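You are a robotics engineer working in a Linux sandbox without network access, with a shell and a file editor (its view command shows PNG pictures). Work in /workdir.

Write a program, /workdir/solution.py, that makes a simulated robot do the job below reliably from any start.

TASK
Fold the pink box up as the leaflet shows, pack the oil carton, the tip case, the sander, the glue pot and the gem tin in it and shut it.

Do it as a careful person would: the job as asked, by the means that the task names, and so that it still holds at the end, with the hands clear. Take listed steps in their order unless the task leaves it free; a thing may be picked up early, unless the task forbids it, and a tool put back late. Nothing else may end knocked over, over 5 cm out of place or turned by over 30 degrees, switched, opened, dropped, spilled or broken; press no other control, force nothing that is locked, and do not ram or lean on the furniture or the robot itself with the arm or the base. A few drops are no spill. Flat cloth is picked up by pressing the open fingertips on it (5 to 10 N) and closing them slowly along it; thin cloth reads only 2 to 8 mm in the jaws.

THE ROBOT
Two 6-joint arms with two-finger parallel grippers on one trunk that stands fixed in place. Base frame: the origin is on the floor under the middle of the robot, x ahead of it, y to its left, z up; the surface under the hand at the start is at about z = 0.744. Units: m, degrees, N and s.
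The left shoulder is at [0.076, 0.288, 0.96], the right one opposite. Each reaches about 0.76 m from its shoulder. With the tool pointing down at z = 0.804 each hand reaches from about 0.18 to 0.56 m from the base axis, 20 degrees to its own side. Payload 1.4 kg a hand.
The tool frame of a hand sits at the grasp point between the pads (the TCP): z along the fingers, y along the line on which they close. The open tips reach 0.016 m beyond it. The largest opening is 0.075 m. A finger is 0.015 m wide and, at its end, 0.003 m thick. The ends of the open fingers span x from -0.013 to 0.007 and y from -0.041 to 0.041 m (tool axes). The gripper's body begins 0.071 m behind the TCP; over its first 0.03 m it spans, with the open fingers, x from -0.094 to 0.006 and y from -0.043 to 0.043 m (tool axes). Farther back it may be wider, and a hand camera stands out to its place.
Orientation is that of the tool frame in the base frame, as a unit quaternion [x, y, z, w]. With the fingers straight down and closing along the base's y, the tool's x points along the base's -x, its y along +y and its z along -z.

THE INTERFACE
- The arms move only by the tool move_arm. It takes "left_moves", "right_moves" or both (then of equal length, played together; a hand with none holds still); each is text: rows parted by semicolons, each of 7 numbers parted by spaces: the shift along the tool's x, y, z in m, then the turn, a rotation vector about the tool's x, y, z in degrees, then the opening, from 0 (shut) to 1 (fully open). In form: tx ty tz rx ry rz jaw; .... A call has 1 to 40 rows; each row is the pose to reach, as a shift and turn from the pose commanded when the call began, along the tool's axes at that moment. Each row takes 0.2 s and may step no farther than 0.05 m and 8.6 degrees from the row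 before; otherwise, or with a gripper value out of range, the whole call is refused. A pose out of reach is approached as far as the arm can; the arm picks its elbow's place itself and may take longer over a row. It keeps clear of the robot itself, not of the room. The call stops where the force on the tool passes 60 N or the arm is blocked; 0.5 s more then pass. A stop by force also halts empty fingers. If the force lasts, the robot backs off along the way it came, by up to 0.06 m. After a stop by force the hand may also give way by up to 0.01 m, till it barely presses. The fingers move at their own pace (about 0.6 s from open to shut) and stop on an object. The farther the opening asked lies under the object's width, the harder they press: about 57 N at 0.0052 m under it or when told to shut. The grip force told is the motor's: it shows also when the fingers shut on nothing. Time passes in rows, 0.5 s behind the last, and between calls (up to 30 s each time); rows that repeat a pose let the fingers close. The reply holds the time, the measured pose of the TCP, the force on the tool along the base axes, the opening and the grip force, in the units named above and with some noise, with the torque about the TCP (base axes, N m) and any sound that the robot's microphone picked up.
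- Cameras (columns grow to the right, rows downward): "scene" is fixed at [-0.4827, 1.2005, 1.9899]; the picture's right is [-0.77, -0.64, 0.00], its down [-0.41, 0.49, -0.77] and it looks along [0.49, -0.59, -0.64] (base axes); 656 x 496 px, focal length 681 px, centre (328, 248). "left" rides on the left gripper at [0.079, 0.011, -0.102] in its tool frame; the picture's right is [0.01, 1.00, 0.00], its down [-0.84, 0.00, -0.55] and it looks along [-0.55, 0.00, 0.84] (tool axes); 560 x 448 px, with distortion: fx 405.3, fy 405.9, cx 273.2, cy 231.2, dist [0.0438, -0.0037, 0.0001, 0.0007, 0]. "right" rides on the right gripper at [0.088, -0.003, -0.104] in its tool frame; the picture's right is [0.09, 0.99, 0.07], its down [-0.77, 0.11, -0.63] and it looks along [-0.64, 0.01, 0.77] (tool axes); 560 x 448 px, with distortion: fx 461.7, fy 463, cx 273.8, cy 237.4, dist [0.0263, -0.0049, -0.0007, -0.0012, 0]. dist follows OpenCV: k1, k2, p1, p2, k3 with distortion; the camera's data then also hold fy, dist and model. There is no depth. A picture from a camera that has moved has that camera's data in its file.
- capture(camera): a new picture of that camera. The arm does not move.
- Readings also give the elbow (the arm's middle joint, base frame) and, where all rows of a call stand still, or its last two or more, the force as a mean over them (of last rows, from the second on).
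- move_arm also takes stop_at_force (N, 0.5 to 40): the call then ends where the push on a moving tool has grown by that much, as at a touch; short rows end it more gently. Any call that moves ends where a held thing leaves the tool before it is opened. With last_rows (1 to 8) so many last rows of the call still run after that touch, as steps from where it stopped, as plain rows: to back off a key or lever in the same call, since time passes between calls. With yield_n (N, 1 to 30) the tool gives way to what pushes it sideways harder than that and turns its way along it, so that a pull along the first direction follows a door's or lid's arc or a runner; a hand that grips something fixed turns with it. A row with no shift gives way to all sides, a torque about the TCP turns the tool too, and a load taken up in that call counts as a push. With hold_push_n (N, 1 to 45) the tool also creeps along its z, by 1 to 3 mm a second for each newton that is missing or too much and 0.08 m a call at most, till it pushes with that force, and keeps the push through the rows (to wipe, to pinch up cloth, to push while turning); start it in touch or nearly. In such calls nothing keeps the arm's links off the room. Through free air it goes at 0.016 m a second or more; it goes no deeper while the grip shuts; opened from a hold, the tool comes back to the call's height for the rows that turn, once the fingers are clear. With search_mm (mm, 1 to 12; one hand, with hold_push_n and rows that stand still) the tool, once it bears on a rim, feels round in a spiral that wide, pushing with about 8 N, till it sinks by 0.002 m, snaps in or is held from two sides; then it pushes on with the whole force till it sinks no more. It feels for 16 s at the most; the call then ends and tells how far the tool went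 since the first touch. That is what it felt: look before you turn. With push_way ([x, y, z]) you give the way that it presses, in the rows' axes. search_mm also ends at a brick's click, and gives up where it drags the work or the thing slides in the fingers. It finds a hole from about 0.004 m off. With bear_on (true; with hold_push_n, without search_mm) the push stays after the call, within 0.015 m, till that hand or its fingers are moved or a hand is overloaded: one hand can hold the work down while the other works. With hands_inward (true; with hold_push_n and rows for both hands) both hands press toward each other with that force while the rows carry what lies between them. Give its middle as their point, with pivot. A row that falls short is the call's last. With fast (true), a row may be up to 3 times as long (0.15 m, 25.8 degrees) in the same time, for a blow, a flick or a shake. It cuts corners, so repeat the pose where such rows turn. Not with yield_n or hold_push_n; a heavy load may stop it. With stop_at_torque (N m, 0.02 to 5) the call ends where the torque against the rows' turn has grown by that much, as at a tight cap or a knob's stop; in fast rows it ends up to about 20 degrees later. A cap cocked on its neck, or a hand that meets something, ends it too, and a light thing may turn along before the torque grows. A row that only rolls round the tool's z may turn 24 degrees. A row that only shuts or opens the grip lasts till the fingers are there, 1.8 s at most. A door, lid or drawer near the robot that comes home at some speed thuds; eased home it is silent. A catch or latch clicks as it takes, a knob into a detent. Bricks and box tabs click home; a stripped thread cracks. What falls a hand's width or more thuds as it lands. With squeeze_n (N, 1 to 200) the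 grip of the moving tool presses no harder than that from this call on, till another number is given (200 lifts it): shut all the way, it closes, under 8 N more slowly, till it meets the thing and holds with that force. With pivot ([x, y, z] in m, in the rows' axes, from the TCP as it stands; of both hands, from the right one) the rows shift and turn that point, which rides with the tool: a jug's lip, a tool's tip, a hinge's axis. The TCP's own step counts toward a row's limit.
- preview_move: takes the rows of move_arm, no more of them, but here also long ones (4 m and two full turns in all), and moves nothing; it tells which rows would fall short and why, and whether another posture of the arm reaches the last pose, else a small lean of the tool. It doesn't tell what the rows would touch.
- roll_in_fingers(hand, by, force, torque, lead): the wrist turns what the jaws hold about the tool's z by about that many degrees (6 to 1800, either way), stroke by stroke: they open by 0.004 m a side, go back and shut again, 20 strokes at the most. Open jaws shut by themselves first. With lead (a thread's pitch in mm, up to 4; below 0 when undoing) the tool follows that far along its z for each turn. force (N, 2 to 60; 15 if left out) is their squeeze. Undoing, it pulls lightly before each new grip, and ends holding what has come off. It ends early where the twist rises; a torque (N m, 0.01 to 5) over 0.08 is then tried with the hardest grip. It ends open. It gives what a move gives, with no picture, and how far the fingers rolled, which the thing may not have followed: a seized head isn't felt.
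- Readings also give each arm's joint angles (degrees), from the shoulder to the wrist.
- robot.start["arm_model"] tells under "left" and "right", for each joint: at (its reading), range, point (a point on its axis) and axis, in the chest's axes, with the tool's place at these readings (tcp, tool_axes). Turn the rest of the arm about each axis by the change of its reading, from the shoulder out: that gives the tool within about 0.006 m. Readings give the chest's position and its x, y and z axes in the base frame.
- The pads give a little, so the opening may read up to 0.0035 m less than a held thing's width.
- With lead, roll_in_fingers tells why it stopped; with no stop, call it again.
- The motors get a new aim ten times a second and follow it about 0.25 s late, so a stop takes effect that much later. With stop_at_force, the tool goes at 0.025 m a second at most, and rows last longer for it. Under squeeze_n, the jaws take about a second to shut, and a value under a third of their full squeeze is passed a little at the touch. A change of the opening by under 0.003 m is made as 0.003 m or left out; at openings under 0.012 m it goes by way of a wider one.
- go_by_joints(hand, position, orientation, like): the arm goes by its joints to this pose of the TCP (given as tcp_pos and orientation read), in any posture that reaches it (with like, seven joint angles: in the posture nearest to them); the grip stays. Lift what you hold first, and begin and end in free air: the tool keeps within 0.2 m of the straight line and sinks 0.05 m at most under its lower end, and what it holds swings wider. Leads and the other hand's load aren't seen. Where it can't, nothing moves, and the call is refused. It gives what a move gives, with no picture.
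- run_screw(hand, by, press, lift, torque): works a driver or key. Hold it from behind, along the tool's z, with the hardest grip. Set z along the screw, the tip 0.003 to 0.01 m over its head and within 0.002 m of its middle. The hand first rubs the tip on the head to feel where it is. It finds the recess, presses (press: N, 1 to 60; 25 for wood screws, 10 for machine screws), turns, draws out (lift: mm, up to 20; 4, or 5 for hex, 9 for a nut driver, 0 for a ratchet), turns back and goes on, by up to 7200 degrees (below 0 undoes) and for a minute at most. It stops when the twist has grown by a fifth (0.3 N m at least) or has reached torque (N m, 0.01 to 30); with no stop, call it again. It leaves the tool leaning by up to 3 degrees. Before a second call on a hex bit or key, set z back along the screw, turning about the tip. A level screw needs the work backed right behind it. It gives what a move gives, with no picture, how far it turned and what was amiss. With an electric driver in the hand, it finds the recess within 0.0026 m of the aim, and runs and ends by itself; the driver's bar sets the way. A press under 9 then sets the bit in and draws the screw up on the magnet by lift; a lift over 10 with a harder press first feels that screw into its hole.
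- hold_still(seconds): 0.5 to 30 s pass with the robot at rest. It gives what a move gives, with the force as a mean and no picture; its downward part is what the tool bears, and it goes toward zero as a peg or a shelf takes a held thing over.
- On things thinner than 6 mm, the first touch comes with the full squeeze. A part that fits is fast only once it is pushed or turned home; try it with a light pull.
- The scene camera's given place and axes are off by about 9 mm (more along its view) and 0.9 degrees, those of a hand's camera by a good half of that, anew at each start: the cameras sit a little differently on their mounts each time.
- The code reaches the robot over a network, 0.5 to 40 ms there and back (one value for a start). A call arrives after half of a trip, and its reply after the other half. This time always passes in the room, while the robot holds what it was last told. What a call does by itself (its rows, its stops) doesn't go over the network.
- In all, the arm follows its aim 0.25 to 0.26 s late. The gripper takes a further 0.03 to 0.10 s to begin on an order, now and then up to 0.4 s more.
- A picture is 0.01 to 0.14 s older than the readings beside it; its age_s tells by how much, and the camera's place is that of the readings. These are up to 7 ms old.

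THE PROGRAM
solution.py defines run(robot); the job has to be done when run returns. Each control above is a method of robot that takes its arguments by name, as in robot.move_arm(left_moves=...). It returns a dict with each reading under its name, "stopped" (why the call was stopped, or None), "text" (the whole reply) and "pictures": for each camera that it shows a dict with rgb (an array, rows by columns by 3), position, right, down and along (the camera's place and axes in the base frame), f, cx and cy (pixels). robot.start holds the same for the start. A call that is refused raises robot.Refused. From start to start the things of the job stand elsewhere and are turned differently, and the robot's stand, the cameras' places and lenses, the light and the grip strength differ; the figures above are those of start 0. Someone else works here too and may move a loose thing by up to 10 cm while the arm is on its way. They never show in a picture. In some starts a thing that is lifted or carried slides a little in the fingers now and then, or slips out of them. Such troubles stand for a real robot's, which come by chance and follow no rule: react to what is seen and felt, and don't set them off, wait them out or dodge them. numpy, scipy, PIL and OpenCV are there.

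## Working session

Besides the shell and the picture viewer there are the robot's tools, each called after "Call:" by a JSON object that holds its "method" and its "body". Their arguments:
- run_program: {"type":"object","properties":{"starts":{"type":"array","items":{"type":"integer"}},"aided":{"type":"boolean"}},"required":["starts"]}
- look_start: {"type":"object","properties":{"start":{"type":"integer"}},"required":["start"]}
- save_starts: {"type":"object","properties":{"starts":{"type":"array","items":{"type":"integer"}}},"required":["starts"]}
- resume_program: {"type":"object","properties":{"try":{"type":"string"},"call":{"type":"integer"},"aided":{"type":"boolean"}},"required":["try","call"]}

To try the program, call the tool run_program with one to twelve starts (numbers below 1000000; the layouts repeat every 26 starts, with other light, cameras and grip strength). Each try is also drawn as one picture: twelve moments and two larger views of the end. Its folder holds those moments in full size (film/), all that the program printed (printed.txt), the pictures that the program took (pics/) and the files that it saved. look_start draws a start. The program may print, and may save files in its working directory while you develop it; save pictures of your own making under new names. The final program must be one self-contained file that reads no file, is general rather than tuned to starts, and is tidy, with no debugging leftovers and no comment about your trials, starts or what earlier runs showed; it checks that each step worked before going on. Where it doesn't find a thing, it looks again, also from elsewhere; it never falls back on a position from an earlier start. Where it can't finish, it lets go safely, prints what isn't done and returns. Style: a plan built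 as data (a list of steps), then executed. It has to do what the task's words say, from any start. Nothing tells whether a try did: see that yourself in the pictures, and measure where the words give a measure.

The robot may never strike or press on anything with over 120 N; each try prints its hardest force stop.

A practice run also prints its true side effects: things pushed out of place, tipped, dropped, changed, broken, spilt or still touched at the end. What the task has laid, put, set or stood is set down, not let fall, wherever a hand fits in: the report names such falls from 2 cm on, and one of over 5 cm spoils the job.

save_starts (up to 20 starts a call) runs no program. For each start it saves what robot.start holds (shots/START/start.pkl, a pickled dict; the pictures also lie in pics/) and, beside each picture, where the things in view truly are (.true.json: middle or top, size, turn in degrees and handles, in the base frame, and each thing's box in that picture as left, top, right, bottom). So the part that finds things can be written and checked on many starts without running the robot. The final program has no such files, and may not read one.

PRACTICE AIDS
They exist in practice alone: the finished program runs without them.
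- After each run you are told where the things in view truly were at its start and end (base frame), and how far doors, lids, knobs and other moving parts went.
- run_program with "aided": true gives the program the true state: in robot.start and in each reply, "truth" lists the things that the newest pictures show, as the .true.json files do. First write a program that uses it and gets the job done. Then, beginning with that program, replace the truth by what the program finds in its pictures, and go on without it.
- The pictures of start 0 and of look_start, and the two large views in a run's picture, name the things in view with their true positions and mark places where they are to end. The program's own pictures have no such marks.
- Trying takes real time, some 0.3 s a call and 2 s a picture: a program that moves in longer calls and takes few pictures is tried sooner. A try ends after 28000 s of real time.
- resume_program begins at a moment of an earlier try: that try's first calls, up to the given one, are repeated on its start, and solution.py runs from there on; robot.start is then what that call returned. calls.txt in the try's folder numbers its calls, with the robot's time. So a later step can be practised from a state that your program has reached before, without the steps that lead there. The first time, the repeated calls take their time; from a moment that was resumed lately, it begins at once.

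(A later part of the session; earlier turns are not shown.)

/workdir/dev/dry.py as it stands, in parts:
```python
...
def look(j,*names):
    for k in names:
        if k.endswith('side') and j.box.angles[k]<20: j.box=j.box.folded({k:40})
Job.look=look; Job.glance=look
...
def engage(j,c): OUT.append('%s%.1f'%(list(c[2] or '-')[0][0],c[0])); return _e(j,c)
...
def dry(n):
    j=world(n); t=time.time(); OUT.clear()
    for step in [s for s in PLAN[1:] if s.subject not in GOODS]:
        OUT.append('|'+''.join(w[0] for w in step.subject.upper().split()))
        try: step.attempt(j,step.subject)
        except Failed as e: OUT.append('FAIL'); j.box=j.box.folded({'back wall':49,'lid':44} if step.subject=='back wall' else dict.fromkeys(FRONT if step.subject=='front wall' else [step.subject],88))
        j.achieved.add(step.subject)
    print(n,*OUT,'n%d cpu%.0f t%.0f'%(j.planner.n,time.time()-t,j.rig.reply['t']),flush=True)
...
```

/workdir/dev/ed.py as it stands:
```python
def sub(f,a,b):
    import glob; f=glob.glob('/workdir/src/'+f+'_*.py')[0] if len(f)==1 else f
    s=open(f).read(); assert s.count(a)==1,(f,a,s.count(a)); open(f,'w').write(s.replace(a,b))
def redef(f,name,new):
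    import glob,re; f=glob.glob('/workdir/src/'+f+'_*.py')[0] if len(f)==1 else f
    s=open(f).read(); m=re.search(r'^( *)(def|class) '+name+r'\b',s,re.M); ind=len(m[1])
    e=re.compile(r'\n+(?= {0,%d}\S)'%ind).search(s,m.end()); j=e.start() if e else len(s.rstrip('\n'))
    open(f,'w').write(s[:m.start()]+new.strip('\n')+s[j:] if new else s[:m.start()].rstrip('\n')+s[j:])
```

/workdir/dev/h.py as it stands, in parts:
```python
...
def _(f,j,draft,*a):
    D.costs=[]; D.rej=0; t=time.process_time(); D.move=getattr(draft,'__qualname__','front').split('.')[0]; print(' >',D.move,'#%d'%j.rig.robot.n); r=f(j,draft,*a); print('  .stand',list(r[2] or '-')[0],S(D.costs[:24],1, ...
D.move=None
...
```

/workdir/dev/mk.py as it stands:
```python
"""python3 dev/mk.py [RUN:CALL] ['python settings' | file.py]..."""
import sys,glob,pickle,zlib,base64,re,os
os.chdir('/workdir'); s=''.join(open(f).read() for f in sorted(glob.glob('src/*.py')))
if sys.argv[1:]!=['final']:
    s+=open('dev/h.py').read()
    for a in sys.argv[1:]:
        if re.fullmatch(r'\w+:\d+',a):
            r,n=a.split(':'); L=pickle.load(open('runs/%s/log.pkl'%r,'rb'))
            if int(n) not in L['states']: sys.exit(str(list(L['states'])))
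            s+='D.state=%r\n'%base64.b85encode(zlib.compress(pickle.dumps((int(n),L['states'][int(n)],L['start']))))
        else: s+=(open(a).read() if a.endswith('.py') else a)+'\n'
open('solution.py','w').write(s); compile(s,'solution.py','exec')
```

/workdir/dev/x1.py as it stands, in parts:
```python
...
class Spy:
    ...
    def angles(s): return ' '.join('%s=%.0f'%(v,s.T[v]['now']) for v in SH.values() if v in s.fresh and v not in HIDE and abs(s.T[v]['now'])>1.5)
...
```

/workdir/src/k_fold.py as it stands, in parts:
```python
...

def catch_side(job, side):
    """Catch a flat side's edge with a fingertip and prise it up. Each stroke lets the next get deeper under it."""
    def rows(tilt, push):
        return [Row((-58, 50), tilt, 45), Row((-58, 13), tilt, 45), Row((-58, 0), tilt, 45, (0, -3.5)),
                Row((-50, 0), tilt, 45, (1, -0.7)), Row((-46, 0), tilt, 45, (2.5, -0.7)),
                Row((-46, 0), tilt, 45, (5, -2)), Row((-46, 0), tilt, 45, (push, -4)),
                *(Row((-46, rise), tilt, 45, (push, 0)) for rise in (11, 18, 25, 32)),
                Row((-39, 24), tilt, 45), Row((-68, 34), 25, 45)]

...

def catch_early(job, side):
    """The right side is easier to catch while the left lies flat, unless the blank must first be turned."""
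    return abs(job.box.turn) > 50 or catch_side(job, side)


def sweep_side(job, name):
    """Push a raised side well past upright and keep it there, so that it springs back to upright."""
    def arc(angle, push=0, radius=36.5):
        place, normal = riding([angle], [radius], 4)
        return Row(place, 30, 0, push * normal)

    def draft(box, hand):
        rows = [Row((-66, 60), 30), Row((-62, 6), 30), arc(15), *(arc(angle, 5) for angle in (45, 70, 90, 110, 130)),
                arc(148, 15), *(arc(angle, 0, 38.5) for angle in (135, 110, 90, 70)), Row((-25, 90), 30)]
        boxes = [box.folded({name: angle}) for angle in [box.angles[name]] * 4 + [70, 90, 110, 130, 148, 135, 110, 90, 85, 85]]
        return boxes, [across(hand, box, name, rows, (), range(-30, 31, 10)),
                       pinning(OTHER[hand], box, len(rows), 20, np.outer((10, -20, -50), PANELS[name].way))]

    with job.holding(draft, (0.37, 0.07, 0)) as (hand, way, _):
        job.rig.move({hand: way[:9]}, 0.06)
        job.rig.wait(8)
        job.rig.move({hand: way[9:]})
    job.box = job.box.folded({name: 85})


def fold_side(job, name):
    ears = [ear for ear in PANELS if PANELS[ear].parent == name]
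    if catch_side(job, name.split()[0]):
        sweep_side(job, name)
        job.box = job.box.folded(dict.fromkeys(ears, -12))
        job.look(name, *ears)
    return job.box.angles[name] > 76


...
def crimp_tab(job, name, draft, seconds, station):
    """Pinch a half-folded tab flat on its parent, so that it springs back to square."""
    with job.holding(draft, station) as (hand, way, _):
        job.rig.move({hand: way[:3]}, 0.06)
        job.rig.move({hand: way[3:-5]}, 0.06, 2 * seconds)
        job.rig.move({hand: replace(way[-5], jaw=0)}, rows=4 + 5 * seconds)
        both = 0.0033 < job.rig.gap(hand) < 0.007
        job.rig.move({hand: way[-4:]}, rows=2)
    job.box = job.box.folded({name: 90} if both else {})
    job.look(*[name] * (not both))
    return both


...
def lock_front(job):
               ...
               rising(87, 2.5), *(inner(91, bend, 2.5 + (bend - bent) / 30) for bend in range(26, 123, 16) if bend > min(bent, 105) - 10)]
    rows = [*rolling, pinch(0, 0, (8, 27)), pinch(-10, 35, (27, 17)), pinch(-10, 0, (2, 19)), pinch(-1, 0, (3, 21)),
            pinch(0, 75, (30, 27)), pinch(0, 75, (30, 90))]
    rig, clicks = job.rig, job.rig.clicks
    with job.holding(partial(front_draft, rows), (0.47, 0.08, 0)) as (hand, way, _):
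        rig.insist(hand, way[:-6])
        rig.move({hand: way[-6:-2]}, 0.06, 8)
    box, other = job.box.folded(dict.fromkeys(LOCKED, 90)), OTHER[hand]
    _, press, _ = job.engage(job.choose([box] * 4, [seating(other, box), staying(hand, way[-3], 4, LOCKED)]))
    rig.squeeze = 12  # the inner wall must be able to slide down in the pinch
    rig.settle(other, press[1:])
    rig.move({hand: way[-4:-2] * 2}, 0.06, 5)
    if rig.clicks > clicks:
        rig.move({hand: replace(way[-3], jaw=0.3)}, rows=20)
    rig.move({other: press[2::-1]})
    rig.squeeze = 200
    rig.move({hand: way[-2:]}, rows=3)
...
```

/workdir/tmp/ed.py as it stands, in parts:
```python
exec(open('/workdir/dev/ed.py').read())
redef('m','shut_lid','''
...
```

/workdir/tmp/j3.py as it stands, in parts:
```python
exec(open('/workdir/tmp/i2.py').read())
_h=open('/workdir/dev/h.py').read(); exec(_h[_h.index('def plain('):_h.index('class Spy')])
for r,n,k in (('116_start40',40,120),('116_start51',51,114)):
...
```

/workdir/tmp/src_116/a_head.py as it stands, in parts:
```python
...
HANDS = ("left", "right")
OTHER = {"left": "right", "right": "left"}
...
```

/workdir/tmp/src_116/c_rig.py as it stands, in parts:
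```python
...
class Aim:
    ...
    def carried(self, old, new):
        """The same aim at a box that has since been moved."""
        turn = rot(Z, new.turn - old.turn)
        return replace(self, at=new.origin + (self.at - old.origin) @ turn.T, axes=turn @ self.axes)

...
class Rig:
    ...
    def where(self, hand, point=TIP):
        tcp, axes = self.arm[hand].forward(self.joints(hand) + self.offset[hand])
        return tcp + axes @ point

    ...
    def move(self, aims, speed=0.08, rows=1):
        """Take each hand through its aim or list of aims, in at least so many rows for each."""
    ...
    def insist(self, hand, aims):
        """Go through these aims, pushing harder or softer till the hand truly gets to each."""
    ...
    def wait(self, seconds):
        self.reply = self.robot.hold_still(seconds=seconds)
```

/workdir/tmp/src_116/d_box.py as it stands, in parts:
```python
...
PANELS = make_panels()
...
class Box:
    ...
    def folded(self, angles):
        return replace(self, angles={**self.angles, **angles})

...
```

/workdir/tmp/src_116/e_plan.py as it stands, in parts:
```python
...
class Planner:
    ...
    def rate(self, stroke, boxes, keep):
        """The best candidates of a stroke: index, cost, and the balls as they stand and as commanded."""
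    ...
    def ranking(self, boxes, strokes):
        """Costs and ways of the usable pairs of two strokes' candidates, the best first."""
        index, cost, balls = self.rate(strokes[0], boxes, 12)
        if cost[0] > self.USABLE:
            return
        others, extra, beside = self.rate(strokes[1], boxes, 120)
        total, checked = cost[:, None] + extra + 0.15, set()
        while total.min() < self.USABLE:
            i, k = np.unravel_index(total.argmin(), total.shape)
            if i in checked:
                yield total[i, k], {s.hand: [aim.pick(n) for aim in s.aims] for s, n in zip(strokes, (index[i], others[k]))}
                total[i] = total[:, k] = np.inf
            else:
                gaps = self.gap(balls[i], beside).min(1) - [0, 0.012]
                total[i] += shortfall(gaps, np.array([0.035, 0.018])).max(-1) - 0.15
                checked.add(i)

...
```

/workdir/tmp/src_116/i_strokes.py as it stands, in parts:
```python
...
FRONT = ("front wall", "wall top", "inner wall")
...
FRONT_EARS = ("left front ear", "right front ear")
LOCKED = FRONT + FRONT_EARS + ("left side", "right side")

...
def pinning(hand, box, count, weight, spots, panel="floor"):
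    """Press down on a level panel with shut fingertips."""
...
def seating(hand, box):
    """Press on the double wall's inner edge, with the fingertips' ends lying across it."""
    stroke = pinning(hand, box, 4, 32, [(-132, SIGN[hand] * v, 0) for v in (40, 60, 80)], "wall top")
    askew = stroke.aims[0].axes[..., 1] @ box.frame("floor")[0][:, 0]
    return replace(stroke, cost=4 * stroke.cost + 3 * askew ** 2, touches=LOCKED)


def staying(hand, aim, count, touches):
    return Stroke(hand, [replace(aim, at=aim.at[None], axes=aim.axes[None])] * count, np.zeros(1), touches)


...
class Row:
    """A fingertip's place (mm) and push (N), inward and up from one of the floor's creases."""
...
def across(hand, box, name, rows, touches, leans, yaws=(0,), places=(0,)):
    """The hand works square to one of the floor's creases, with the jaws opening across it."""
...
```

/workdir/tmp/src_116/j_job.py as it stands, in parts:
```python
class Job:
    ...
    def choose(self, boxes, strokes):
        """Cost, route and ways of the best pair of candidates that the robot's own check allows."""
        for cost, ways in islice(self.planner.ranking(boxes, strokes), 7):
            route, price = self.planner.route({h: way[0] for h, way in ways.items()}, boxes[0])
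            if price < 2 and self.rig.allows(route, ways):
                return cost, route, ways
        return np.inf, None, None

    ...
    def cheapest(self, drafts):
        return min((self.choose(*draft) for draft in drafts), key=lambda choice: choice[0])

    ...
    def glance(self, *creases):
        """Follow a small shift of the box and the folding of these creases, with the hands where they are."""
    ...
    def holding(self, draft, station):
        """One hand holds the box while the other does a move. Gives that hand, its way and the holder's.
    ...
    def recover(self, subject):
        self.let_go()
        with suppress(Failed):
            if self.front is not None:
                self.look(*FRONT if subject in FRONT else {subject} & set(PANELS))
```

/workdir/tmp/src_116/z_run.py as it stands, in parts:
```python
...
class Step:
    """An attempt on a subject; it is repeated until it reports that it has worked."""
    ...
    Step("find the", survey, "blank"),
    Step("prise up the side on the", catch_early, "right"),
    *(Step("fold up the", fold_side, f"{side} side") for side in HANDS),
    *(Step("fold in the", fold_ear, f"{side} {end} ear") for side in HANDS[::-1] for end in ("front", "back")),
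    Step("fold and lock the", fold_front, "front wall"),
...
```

```bash
cd /workdir && python3 - <<'E'
exec(open('dev/ed.py').read())
redef('k','catch_side','''
def catch_draft(name, box, hand):
    """Two strokes at a side's edge, one for when it lies flat and one for when it has risen a little."""
    def rows(tilt, push):
        return [Row((-58, 50), tilt, 45), Row((-58, 13), tilt, 45), Row((-58, 0), tilt, 45, (0, -3.5)),
                Row((-50, 0), tilt, 45, (1, -0.7)), Row((-46, 0), tilt, 45, (2.5, -0.7)),
                Row((-46, 0), tilt, 45, (5, -2)), Row((-46, 0), tilt, 45, (push, -4)),
                *(Row((-46, rise), tilt, 45, (push, 0)) for rise in (11, 18, 25, 32)),
                Row((-39, 24), tilt, 45), Row((-68, 34), 25, 45)]

    stroke = across(hand, box, name, rows(8, 16) + rows(22, 15), (), (-20, -10, 0, 10, 20))
    hold = pinning(OTHER[hand], box, len(stroke.aims), 26, np.outer((-60, -40, -20, 10), PANELS[name].way))
    hold.aims = [replace(pin, force=pin.force - 0.5 * (1 - Z) * aim.force) for pin, aim in zip(hold.aims, stroke.aims)]
    return [box] * len(stroke.aims), [stroke, hold]


def catch_side(job, name):
    """Catch a flat side's edge with a fingertip and prise it up. Each stroke lets the next get deeper under it."""
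    with job.holding(partial(catch_draft, name), (0.37, 0.07, 0)) as (hand, way, hold):
        planned = job.box
        for _ in range(4):
            part = slice(0, 13) if job.box.angles[name] < 2 else slice(13, 26)
            aims = [aim.carried(planned, job.box) for aim in way[part]]
            job.rig.move({hand: aims[:3]}, 0.06)
            level = (job.rig.where(hand) - aims[2].at) * Z
            job.rig.move({hand: [replace(aim, at=aim.at + level) for aim in aims[3:]], OTHER[hand]: hold[part][3:]}, rows=3)
            job.glance(name)
            if job.box.angles[name] > 20:
                break
    job.look(name)
''')
redef('k','catch_early','')
sub('k','*(arc(angle, 5) for angle in (45, 70, 90, 110, 130))','*(arc(angle, angle / 40) for angle in (45, 70, 90, 110, 130))')
sub('k','''        job.rig.move({hand: way[:9]}, 0.06)
        job.rig.wait(8)
        job.rig.move({hand: way[9:]})
    job.box = job.box.folded({name: 85})
''','''        job.rig.move({hand: way[:3]}, 0.06)
        job.rig.insist(hand, way[3:6])
        job.rig.move({hand: way[6:9]}, 0.06)
        job.rig.wait(8)
        job.rig.move({hand: way[9:]})
    ears = [ear for ear in PANELS if PANELS[ear].parent == name]
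    job.box = job.box.folded({name: 85, **dict.fromkeys(ears, -12)})
    job.look(name, *ears)
''')
redef('k','fold_side','''
def fold_sides(job, _):
    """First prise up what is in easy reach; once a side stands, the box can be moved by it."""
    costs = {name: job.cheapest(catch_draft(name, job.box, h) for h in HANDS)[0] for name in SIDES if job.box.angles[name] <= 20}
    easy = [name for name, cost in costs.items() if cost < 1]
    raised = [name for name in SIDES if 20 < job.box.angles[name] <= 76]
    if easy:
        catch_side(job, easy[-1])
    elif raised:
        sweep_side(job, raised[0])
    elif costs:
        catch_side(job, min(costs, key=costs.get))
    return all(job.box.angles[name] > 76 for name in SIDES)
''')
sub('i','LOCKED = FRONT + FRONT_EARS + ("left side", "right side")','SIDES = ("left side", "right side")\nLOCKED = FRONT + FRONT_EARS + SIDES')
sub('z','''    Step("prise up the side on the", catch_early, "right"),
    *(Step("fold up the", fold_side, f"{side} side") for side in HANDS),
''','''    Step("fold up the", fold_sides, "left side and right side", 16),
''')
sub('j','{subject} & set(PANELS))','[name for name in PANELS if name in subject])')
sub('k','_, press, _ = job.engage(job.choose([box] * 4, [seating(other, box), staying(hand, way[-3], 4, LOCKED)]))','*_, press = job.engage(job.choose([box] * 4, [staying(hand, way[-3], 4, LOCKED), seating(other, box)]))')
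sub('e','self.rate(strokes[1], boxes, 120)','self.rate(strokes[1], boxes, 120 if len(index) > 1 else 600)')
sub('e','''                total[i] = total[:, k] = np.inf
''','''                total[:, k] = np.inf
                total[i] += np.inf if len(index) > 1 else 0
''')
sub('dev/h.py',"getattr(draft,'__qualname__','front')","getattr(draft,'func',draft).__qualname__")
E
sed -i "s/        if k.endswith('side') and j.box.angles\[k\]<20/        if k.endswith('side') and j.box.angles[k]<20/; s/        try: step.attempt(j,step.subject)/        try:\n            for _ in range(4 if 'side' in step.subject else 1): step.attempt(j,step.subject)/" dev/dry.py; grep -n "staying" src/*; python3 dev/dry.py 8 14 25 13 17 19 20 22 24 4 9 11; cat src/l_pack.py src/m_shut.py
```

```text
src/i_strokes.py:88:def staying(hand, aim, count, touches):
src/k_fold.py:235:    *_, press = job.engage(job.choose([box] * 4, [staying(hand, way[-3], 4, LOCKED), seating(other, box)]))
14 |LSARS r0.0 l0.0 l0.2 r0.0 |RFE r0.0 r0.0 |RBE r0.0 r0.0 |LFE [42,6,10 r0.0] l0.0 l0.1 |LBE l0.0 l0.0 |FW r0.2 r0.2 r0.2 |BW [36,24,-40 l0.0] r1.6 [36,10,0 l0.2] r0.4 |LW [38,8,0 l0.2] l0.8 [36,10,20 r0.1] l0.2 |RW [38,8,-10 r0.1] r0.4 [36,10,-20 l0.2] r0.3 |F r0.5 |L [36,10,70 r0.4] r0.1 n141 cpu62 t756
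8 |LSARS l0.1 l0.0 [36,28,10 l0.1] r0.4 r0.2 |RFE [42,24,10 l0.0] r0.3 r0.3 |RBE l0.1 l0.3 |LFE l0.2 l0.3 |LBE l0.1 l0.1 |FW r0.8 r2.2 r1.3 |BW [36,30,-20 l0.1] r1.3 r0.2 |LW [44,22,50 l0.3] l0.5 [34,22,20 l0.4] l0.5 |RW [32,22,10 r0.2] r0.7 [38,24,-10 r0.4] r0.4 |F [50,20,30 l0.2] l2.7 |L [38,22,80 l0.3] r0.5 n193 cpu72 t998
25 |LSARS r0.1 l0.0 l0.0 r0.0 |RFE r0.3 r0.1 |RBE r0.2 r0.0 |LFE l0.0 l0.0 |LBE l0.0 l0.0 |FW l0.3 [46,4,-10 r0.0] l0.3 l0.2 |BW [30,6,0 r0.1] l2.2 r0.8 |LW [38,8,0 r0.4] l0.4 [36,10,20 r0.1] l0.2 |RW [38,8,-10 r0.1] r0.2 [36,10,-20 r0.2] r0.4 |F r0.6 |L [36,10,70 r0.4] r0.1 n131 cpu57 t798
13 |LSARS l0.5 [44,18,78 l0.2] l0.6 [36,16,0 l0.2] r1.1 r0.0 |RFE [42,12,0 l0.0] r0.4 r0.0 |RBE r0.1 r0.2 |LFE l0.0 l0.1 |LBE l0.0 l0.0 |FW l0.2 r0.3 r0.1 |BW [36,12,0 l0.0] r2.0 r0.4 |LW l1.1 [36,12,20 r0.2] l0.1 |RW [38,12,0 r0.1] r0.3 [36,14,-20 r0.2] r0.4 |F r0.6 |L [38,12,70 r0.4] r0.1 n161 cpu60 t820
17 |LSARS r0.1 r0.0 [36,6,0 r0.1] l0.0 l0.0 |RFE r0.5 r0.6 |RBE r0.0 r0.0 |LFE l0.3 l0.6 |LBE l0.0 l0.0 |FW [46,8,0 r0.0] r0.2 r0.2 r0.1 |BW [34,20,-40 l0.0] r1.6 [36,10,0 l0.2] r0.4 |LW [38,8,0 l0.2] l0.9 l1.0 |RW r0.3 [36,10,-20 l0.2] r0.3 |F r0.5 |L [36,10,70 r0.4] r0.1 n131 cpu55 t813
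19 |LSARS r0.1 r0.0 [36,20,0 r0.4] l0.0 l0.0 |RFE [42,20,-40 l0.0] r0.2 r0.7 |RBE r0.1 [42,20,0 l0.0] l0.4 |LFE l0.1 l0.1 |LBE l0.1 l0.0 |FW [50,18,-10 l0.0] r0.5 r0.6 r0.3 |BW [38,30,-20 l0.1] r1.3 r0.1 |LW [46,14,20 l0.2] l0.2 [34,20,10 l0.3] l0.6 |RW r0.4 [36,22,-20 r0.2] r0.4 |F r0.8 |L [40,18,70 l0.4] r0.4 n147 cpu56 t1004
22 |LSARS l0.1 l0.0 [38,24,0 l0.0] r0.7 r0.1 |RFE [42,20,10 l0.0] r0.1 r0.0 |RBE l0.1 l0.2 |LFE l0.1 l0.2 |LBE l0.0 l0.0 |FW r0.4 r0.9 r0.1 |BW [38,22,40 l0.1] l2.9 l0.7 |LW [38,18,0 l0.1] l1.4 l1.1 |RW r0.2 [38,20,-10 l0.2] r0.4 |F r0.6 |L [38,18,80 l0.5] r0.1 n149 cpu50 t832
20 |LSARS l0.4 l0.6 [34,8,0 l0.1] r0.7 r0.0 |RFE [36,4,0 l0.0] r0.3 r0.6 |RBE r0.0 r0.0 |LFE l0.3 l0.8 |LBE l0.0 l0.0 |FW [46,6,-10 r0.0] l0.1 l0.3 l0.2 |BW [42,12,-40 l0.1] r1.5 r0.3 |LW [44,6,0 l0.2] l0.2 [36,10,20 r0.1] l0.2 |RW [38,8,-10 r0.1] r0.3 [36,10,-20 l0.2] r0.3 |F r0.5 |L [36,10,70 r0.4] r0.1 n151 cpu64 t797
24 |LSARS l0.1 l0.2 [38,8,0 l0.1] r0.3 r0.0 |RFE r0.3 r0.1 |RBE r0.0 r0.0 |LFE l0.0 l0.1 |LBE l0.0 l0.0 |FW [46,6,0 r0.0] r0.2 r0.2 r0.1 |BW [40,20,-60 l0.0] r1.8 [38,10,0 l0.2] r0.4 |LW l1.1 [38,10,20 r0.1] l0.2 |RW [38,8,-10 r0.1] r0.3 [38,10,-20 r0.2] r0.4 |F r0.5 |L [38,10,70 r0.3] r0.1 n141 cpu54 t823
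4 |LSARS l0.3 l0.1 [36,24,-30 l0.0] r1.0 r0.2 |RFE [40,18,-30 r0.1] r0.2 r0.2 |RBE r0.2 r0.0 |LFE l0.0 l0.0 |LBE l0.1 l0.0 |FW l0.2 [48,14,-10 l0.1] r0.4 r0.1 |BW [44,24,-20 l0.3] r1.5 r0.1 |LW [44,16,40 l0.5] l0.6 [36,18,20 l0.2] l0.2 |RW [38,16,-10 r0.1] r0.2 r0.3 |F r0.7 |L [38,14,80 r0.4] r0.1 n155 cpu66 t889
9 |LSARS l0.1 l0.0 [36,16,0 l0.0] r1.3 r0.1 |RFE [42,12,10 l0.0] r0.0 r0.0 |RBE r0.2 r0.2 |LFE l0.0 l0.1 |LBE l0.0 l0.0 |FW r0.2 r0.2 r0.2 |BW [32,30,-20 l0.0] r1.6 r0.9 |LW [44,12,10 l0.3] l0.2 [36,12,20 r0.2] l0.2 |RW [38,10,0 r0.2] r0.3 [36,12,-20 l0.2] r0.3 |F r0.5 |L [36,12,70 r0.4] r0.1 n141 cpu59 t856
11 |LSARS l0.0 l0.0 [36,26,-20 l0.0] r0.5 r0.0 |RFE r1.1 [40,16,10 l0.1] r0.0 |RBE l0.1 r0.2 |LFE l0.8 [46,16,10 l0.0] l0.1 |LBE l0.1 l0.1 |FW r0.2 r0.2 r0.1 |BW [40,30,-40 l0.1] r4.6 [36,14,0 l0.3] r0.4 |LW [38,14,0 r0.2] l0.9 [36,16,20 r0.1] l0.2 |RW [38,14,0 r0.1] r0.2 [36,16,-10 l0.2] r0.3 |F r0.7 |L [36,14,70 r0.4] r0.1 n175 cpu71 t898


GOODS = ("oil carton", "tip case", "sander", "glue pot", "gem tin")
# Places on the floor (mm) that leave room for the fingers, the wings and the flap.
CUBOID_SLOTS = [(29, -41, 0), (29, 37, 0), (-21, 40, 0)]
TIN_SLOTS = [(-21, -21, 0), (-21, -62, 0)]


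def free_slots(job, good):
    slots = np.array(TIN_SLOTS if good.round else CUBOID_SLOTS) / 1000
    taken = sum((other.block.distance(slots) < 0.01 for other in job.packed.values()), np.zeros(len(slots)))
    return slots[taken == taken.min()] + CARD / 2 * Z


def floor_at(job, place):
    place = np.r_[place[:2], job.box.origin[2]]
    on_board, in_box = (block.distance(place) < 0.001 for block in (job.planner.obstacles["board"], job.box.slab("floor")))
    return job.planner.table + (CARD if in_box else BOARD * on_board)


def tick_off(job):
    """Count as packed what lies in the box, clear of where the wings and the flap come down."""
    for name, good in list(job.goods.items()):
        inside = replace(good, origin=(good.origin - job.box.origin) @ rot(Z, job.box.turn),
                         turn=0 if good.round else good.turn - job.box.turn)
        u, v, _ = inside.corners.T
        if -0.058 < u.min() and u.max() < 0.08 and abs(v).max() < 0.089:
            forget(job, name)
            job.packed[name] = inside


def note(job, goods):
    job.goods |= goods
    job.planner.obstacles |= {name: good.block for name, good in goods.items()}
    return goods


def sight(job, views):
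    """Note the unpacked goods that the views show, and return them."""
    return note(job, {name: good for view in views for name, good in find_goods(view, partial(floor_at, job)).items()
                      if name not in job.packed})


def forget(job, name):
    del job.planner.obstacles[name]
    return job.goods.pop(name)


def seek(job, name, *first):
    """Look for a thing: at the given places, then on and around the board and the box."""
    board, box = job.planner.obstacles["board"], job.box.origin
    board.high[2] = BOARD  # from now on each thing on it is kept clear of singly
    around = [board.shift + board.turn @ (x, y, 0) for x, y in ((0, 0), (0.13, 0), (-0.13, 0), (0, 0.1), (0, -0.1))]
    for place, swing in zip((*first, *around, (board.shift + box) / 2, box), cycle((-30, 10))):
        with suppress(Failed):
            if name in sight(job, job.pictures([box, place], swing, 78)[:2]):
                return tick_off(job)
    raise Failed(f"the {name} is nowhere to be seen")


def effort(job, good):
    """The cost of the best way to pick a thing up."""
    return min(job.planner.rate(picking(h, good), repeat(job.box), 1)[1][0] for h in HANDS)


def rake(job, name):
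    """Rake a thing over the board to where it is easier to pick up. Tells whether that was worth while."""
    def trouble(by):
        way = good.corners + np.linspace(0.3, 1, 4)[:, None, None] * by
        room = min([other.block.distance(way).mean(0).min() for other in job.goods.values()], default=1)
        moved = replace(good, origin=good.origin + by)
        return effort(job, moved) + 0.4 * shortfall(max(room, 0), 0.015) + 50 * max(board.distance(moved.origin + 0.3 * by), 0)

    board, now, good = job.planner.obstacles["board"], effort(job, job.goods[name]), forget(job, name)
    length, turn = grid((0.04, 0.07), np.arange(0, 360, 30) + good.turn)
    shifts = length[:, None] * rot(Z, turn)[:, :, 0]
    troubles = np.array([trouble(by) for by in shifts])
    note(job, {name: good})
    strokes = [raking(h, name, good, shifts[k], troubles[k] - troubles.min()) for k in np.argsort(troubles)[:8] for h in HANDS]
    choice = job.cheapest(([job.box] * 5, [stroke, job.viewer(OTHER[stroke.hand], job.box.origin, 5)]) for stroke in strokes)
    if troubles.min() + choice[0] / 2 + 0.3 > now:
        return False
    hand, way, _ = job.engage(choice)
    forget(job, name)
    job.rig.settle(hand, way[1:])
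    seek(job, name, way[3].at)
    return True


@contextmanager
def carrying(job, hand):
    """If a move fails, lower what the hand holds before it is let go."""
    try:
        yield
    except Failed:
        aim = job.rig.aim[hand].about(TIP)
        if job.rig.gap(hand) > 0.012:
            job.rig.move({hand: replace(aim.shifted((floor_at(job, aim.at) + 0.01 - aim.at[2]) * Z), jaw=0)}, 0.04)
        raise


def stow(job, name):
    """Take a thing with a light grip, set it down in its slot and see where it lies."""
    def draft(box, hand):
        return [box] * 8, [packing(hand, planned, box, free_slots(job, planned)), job.viewer(OTHER[hand], box.origin, 8)]

    rig, planned = job.rig, job.goods[name]
    hand, way, _ = job.engage(job.stand(draft, (0.34, 0.04, -25)))
    box = job.box
    job.glance()
    forget(job, name)
    if name not in sight(job, [job.eyes.take(hand)]):
        before, job.unseen[name] = job.unseen.get(name), planned
        if not (before and before.near(planned)):
            raise Failed(f"the {name} is not to be seen from close by")
        note(job, {name: planned})  # a look from elsewhere has shown that it does lie here
    good = job.goods[name]
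    if not good.near(planned):
        raise Failed(f"the {name} is not where it was")
    good = replace(forget(job, name), turn=planned.turn + wrap(good.turn - planned.turn, 180))
    _, above, hover, grasp, lifted = (aim.carried(planned, good) for aim in way[:5])
    over, low, laid = (replace(aim.carried(box, job.box), jaw=0) for aim in way[5:])

    rig.squeeze = 12
    rig.move({hand: above})
    if rig.settle(hand, [hover, grasp])[2] < -0.006:
        raise Failed(f"the fingers do not get down beside the {name}")
    rig.move({hand: replace(rig.aim[hand], jaw=0)}, rows=6)
    job.expect(hand, 0.018, 0.045, f"the fingers missed the {name}")
    with carrying(job, hand):
        rig.move({hand: replace(lifted, jaw=0)})
        rig.travel(job.planner.route({hand: over}, job.box)[0], {hand: over})
        job.expect(hand, 0.012, 0.045, f"the {name} has slipped out")
        rig.settle(hand, [low, replace(laid, force=-Z)])
    jaw = (rig.gap(hand) + 0.012) / OPENING
    rig.move({hand: [replace(rig.aim[hand], jaw=jaw), replace(over, jaw=jaw)]}, rows=5)
    rig.squeeze = 200
    seek(job, name, job.box.origin, laid.at)


def pack(job, name):
    """A thing that is hard to get at waits for the easier ones, or is raked to a better place."""
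    for missing in (other for other in GOODS if other not in job.goods | job.packed):
        with suppress(Failed):
            seek(job, missing)
    if name not in job.packed and job.goods:
        efforts = {other: effort(job, good) for other, good in job.goods.items()}
        first = name if efforts.get(name, 1) < 0.7 else min(efforts, key=efforts.get)
        if efforts[first] < 0.7 or not rake(job, first):
            stow(job, first)
    return name in job.packed


SHUT = {"back wall": 88, "lid": 92, "flap": 88}


def on_lid(opening, along, above=0, push=(0, 0), gap=45, slant=30):
    """The inner fingertip on the lid, at a distance from its crease; the outer one hangs before the flap."""
    back, down = rot(Z, -opening)[:2, 0], -rot(Z, -opening)[:2, 1]
    return Row((153.2, 48.3) - along * back - (above + 1.5) * down, slant - opening, gap, push @ np.array([back, down]), 1)


def tuck_draft(box, hand):
    """One hand swings the lid over and then backs the box up. The other stops the box from sliding,
    then takes the lid over and tucks the flap in."""
    def swing(angles, push=0, off=4, along=25):
        place, normal = riding(angles, [48.3, along], off)
        return Row(place, max(42, 124 - sum(angles)), 0, push * normal)

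    def stop(place, push=0):
        return Row(place, 42, 0, (push, 0))

    wall, lid, flap = (box.angles[name] for name in (*BACK, "flap"))
    over, ajar = swing((90, 76), 1.5, along=80), min(180 - wall - lid, 21)
    moments = [  # back wall, lid and flap; the hand behind; the hand in front
        ((wall, lid, flap), swing((wall, lid), off=40, along=50), stop((-45, 75))),
        ((wall, lid, flap), swing((wall, lid), off=15, along=35), stop((-15, 25))),
        ((wall, lid, flap), swing((wall, lid), along=30), stop((-4, 25))),
        ((65, 47, flap), swing((65, 47), 2), stop((-4, 25), 1)),
        ((80, 53, flap), swing((80, 53), 3.5), stop((-4, 25), 1.5)),
        ((90, 66, flap), swing((90, 64), 5.5), stop((-4, 25), 1.5)),
        ((90, 72, flap), swing((90, 79), 2.5, along=80), stop((-4, 22), 2)),
        ((90, 70, flap), over, stop((-40, 60))),
        ((90, 70, flap), over, on_lid(23, 150, 45, slant=40)),
        ((90, 70, flap), over, on_lid(23, 126, 20, slant=35)),
        ((90, 70, flap), over, on_lid(ajar, 126)),
        ((86, 72, flap), stop((-15, 70)), on_lid(ajar, 126)),
        ((86, 72, flap), stop((-17, 36)), on_lid(ajar, 126)),
        ((86, 72, flap), stop((-7, 36)), on_lid(ajar, 115)),
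        ((86, 72, 90), stop((-7, 36), 2.5), on_lid(ajar, 105, 0, (3.5, 0))),
        ((86, 72, 108), stop((-7, 36), 4), on_lid(ajar, 98, 1, (5, 0))),
        ((86, 84, 105), stop((-7, 36), 4), on_lid(10, 98, 1, (5, 0.5))),
        ((86, 84, 95), stop((-7, 36), 1.5), on_lid(10, 98, 0, (2, 1), 54, 23)),
        ((86, 84, 95), stop((-7, 36)), on_lid(9, 98, 0, (0, 1), 75, 16)),
        ((86, 90, 92), stop((-17, 36)), on_lid(1.5, 98, 0, (0, 1), 75, 12)),
        ((86, 90, 92), stop((-45, 75)), on_lid(3, 110, 60, gap=75, slant=20)),
    ]
    states, behind, before = zip(*moments)
    return [box.folded(dict(zip((*BACK, "flap"), state))) for state in states], [
        across(hand, box, "front wall", before, (*FRONT, *FRONT_EARS, "lid", "flap"), range(-30, 31, 10)),
        across(OTHER[hand], box, "back wall", behind, (*BACK, "left back ear", "right back ear"), range(-60, 61, 15), (-20, 0, 20))]


def set_lid(job, hand, flush):
    """Ease the lid down and hold it there while its creases set. The flap's friction then keeps it shut."""
    for push in range(1, 12):
        job.rig.move({hand: replace(flush, force=-push * Z)}, 0.04, 2)
        if job.rig.where(hand)[2] < flush.at[2] + 0.0005:
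            break
    for _ in range(2):
        job.rig.wait(30)
    job.rig.move({hand: flush.shifted(0.01 * Z)}, rows=8)


def shut_lid(job, _):
    def opening():
        return 180 - sum(job.box.angles[crease] for crease in BACK)

    if opening() > 10:
        hand, before, behind = job.engage(job.stand(tuck_draft, (0.37, 0.11, 70)))
        job.rig.move({hand: before[:7], OTHER[hand]: behind[:7]}, 0.06, 4)
        job.rig.wait(30)  # fresh creases spring so hard that they would push the box away
        job.rig.move({hand: before[7:-1], OTHER[hand]: behind[7:-1]}, 0.06, 4)
        set_lid(job, hand, before[-2])
        job.rig.move({hand: before[-1], OTHER[hand]: behind[-1]})
    else:
        shut = job.box.folded(SHUT)
        hand, way, _ = job.engage(job.cheapest(
            ([shut] * 3, [pinning(h, shut, 3, 0, [(250, 0, 0)], "lid"), job.viewer(OTHER[h], shut.origin, 3)]) for h in HANDS))
        set_lid(job, hand, way[2].shifted(0.003 * Z))
        job.rig.move({hand: way[0]})
    job.box = job.box.folded(SHUT)
    job.look(*BACK)
    return opening() < 4
```

```bash
cd /workdir && python3 dev/mk.py '' && python3 -m pyflakes solution.py 2>/dev/null | head; python3 -c "import solution" && grep -n "D.move=getattr" solution.py | cut -c1-160
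```

```text
2157:    D.costs=[]; D.rej=0; t=time.process_time(); D.move=getattr(draft,'func',draft).__qualname__.split('.')[0]; print(' >',D.move,'#%d'%j.rig.robot.n); r=f(
```

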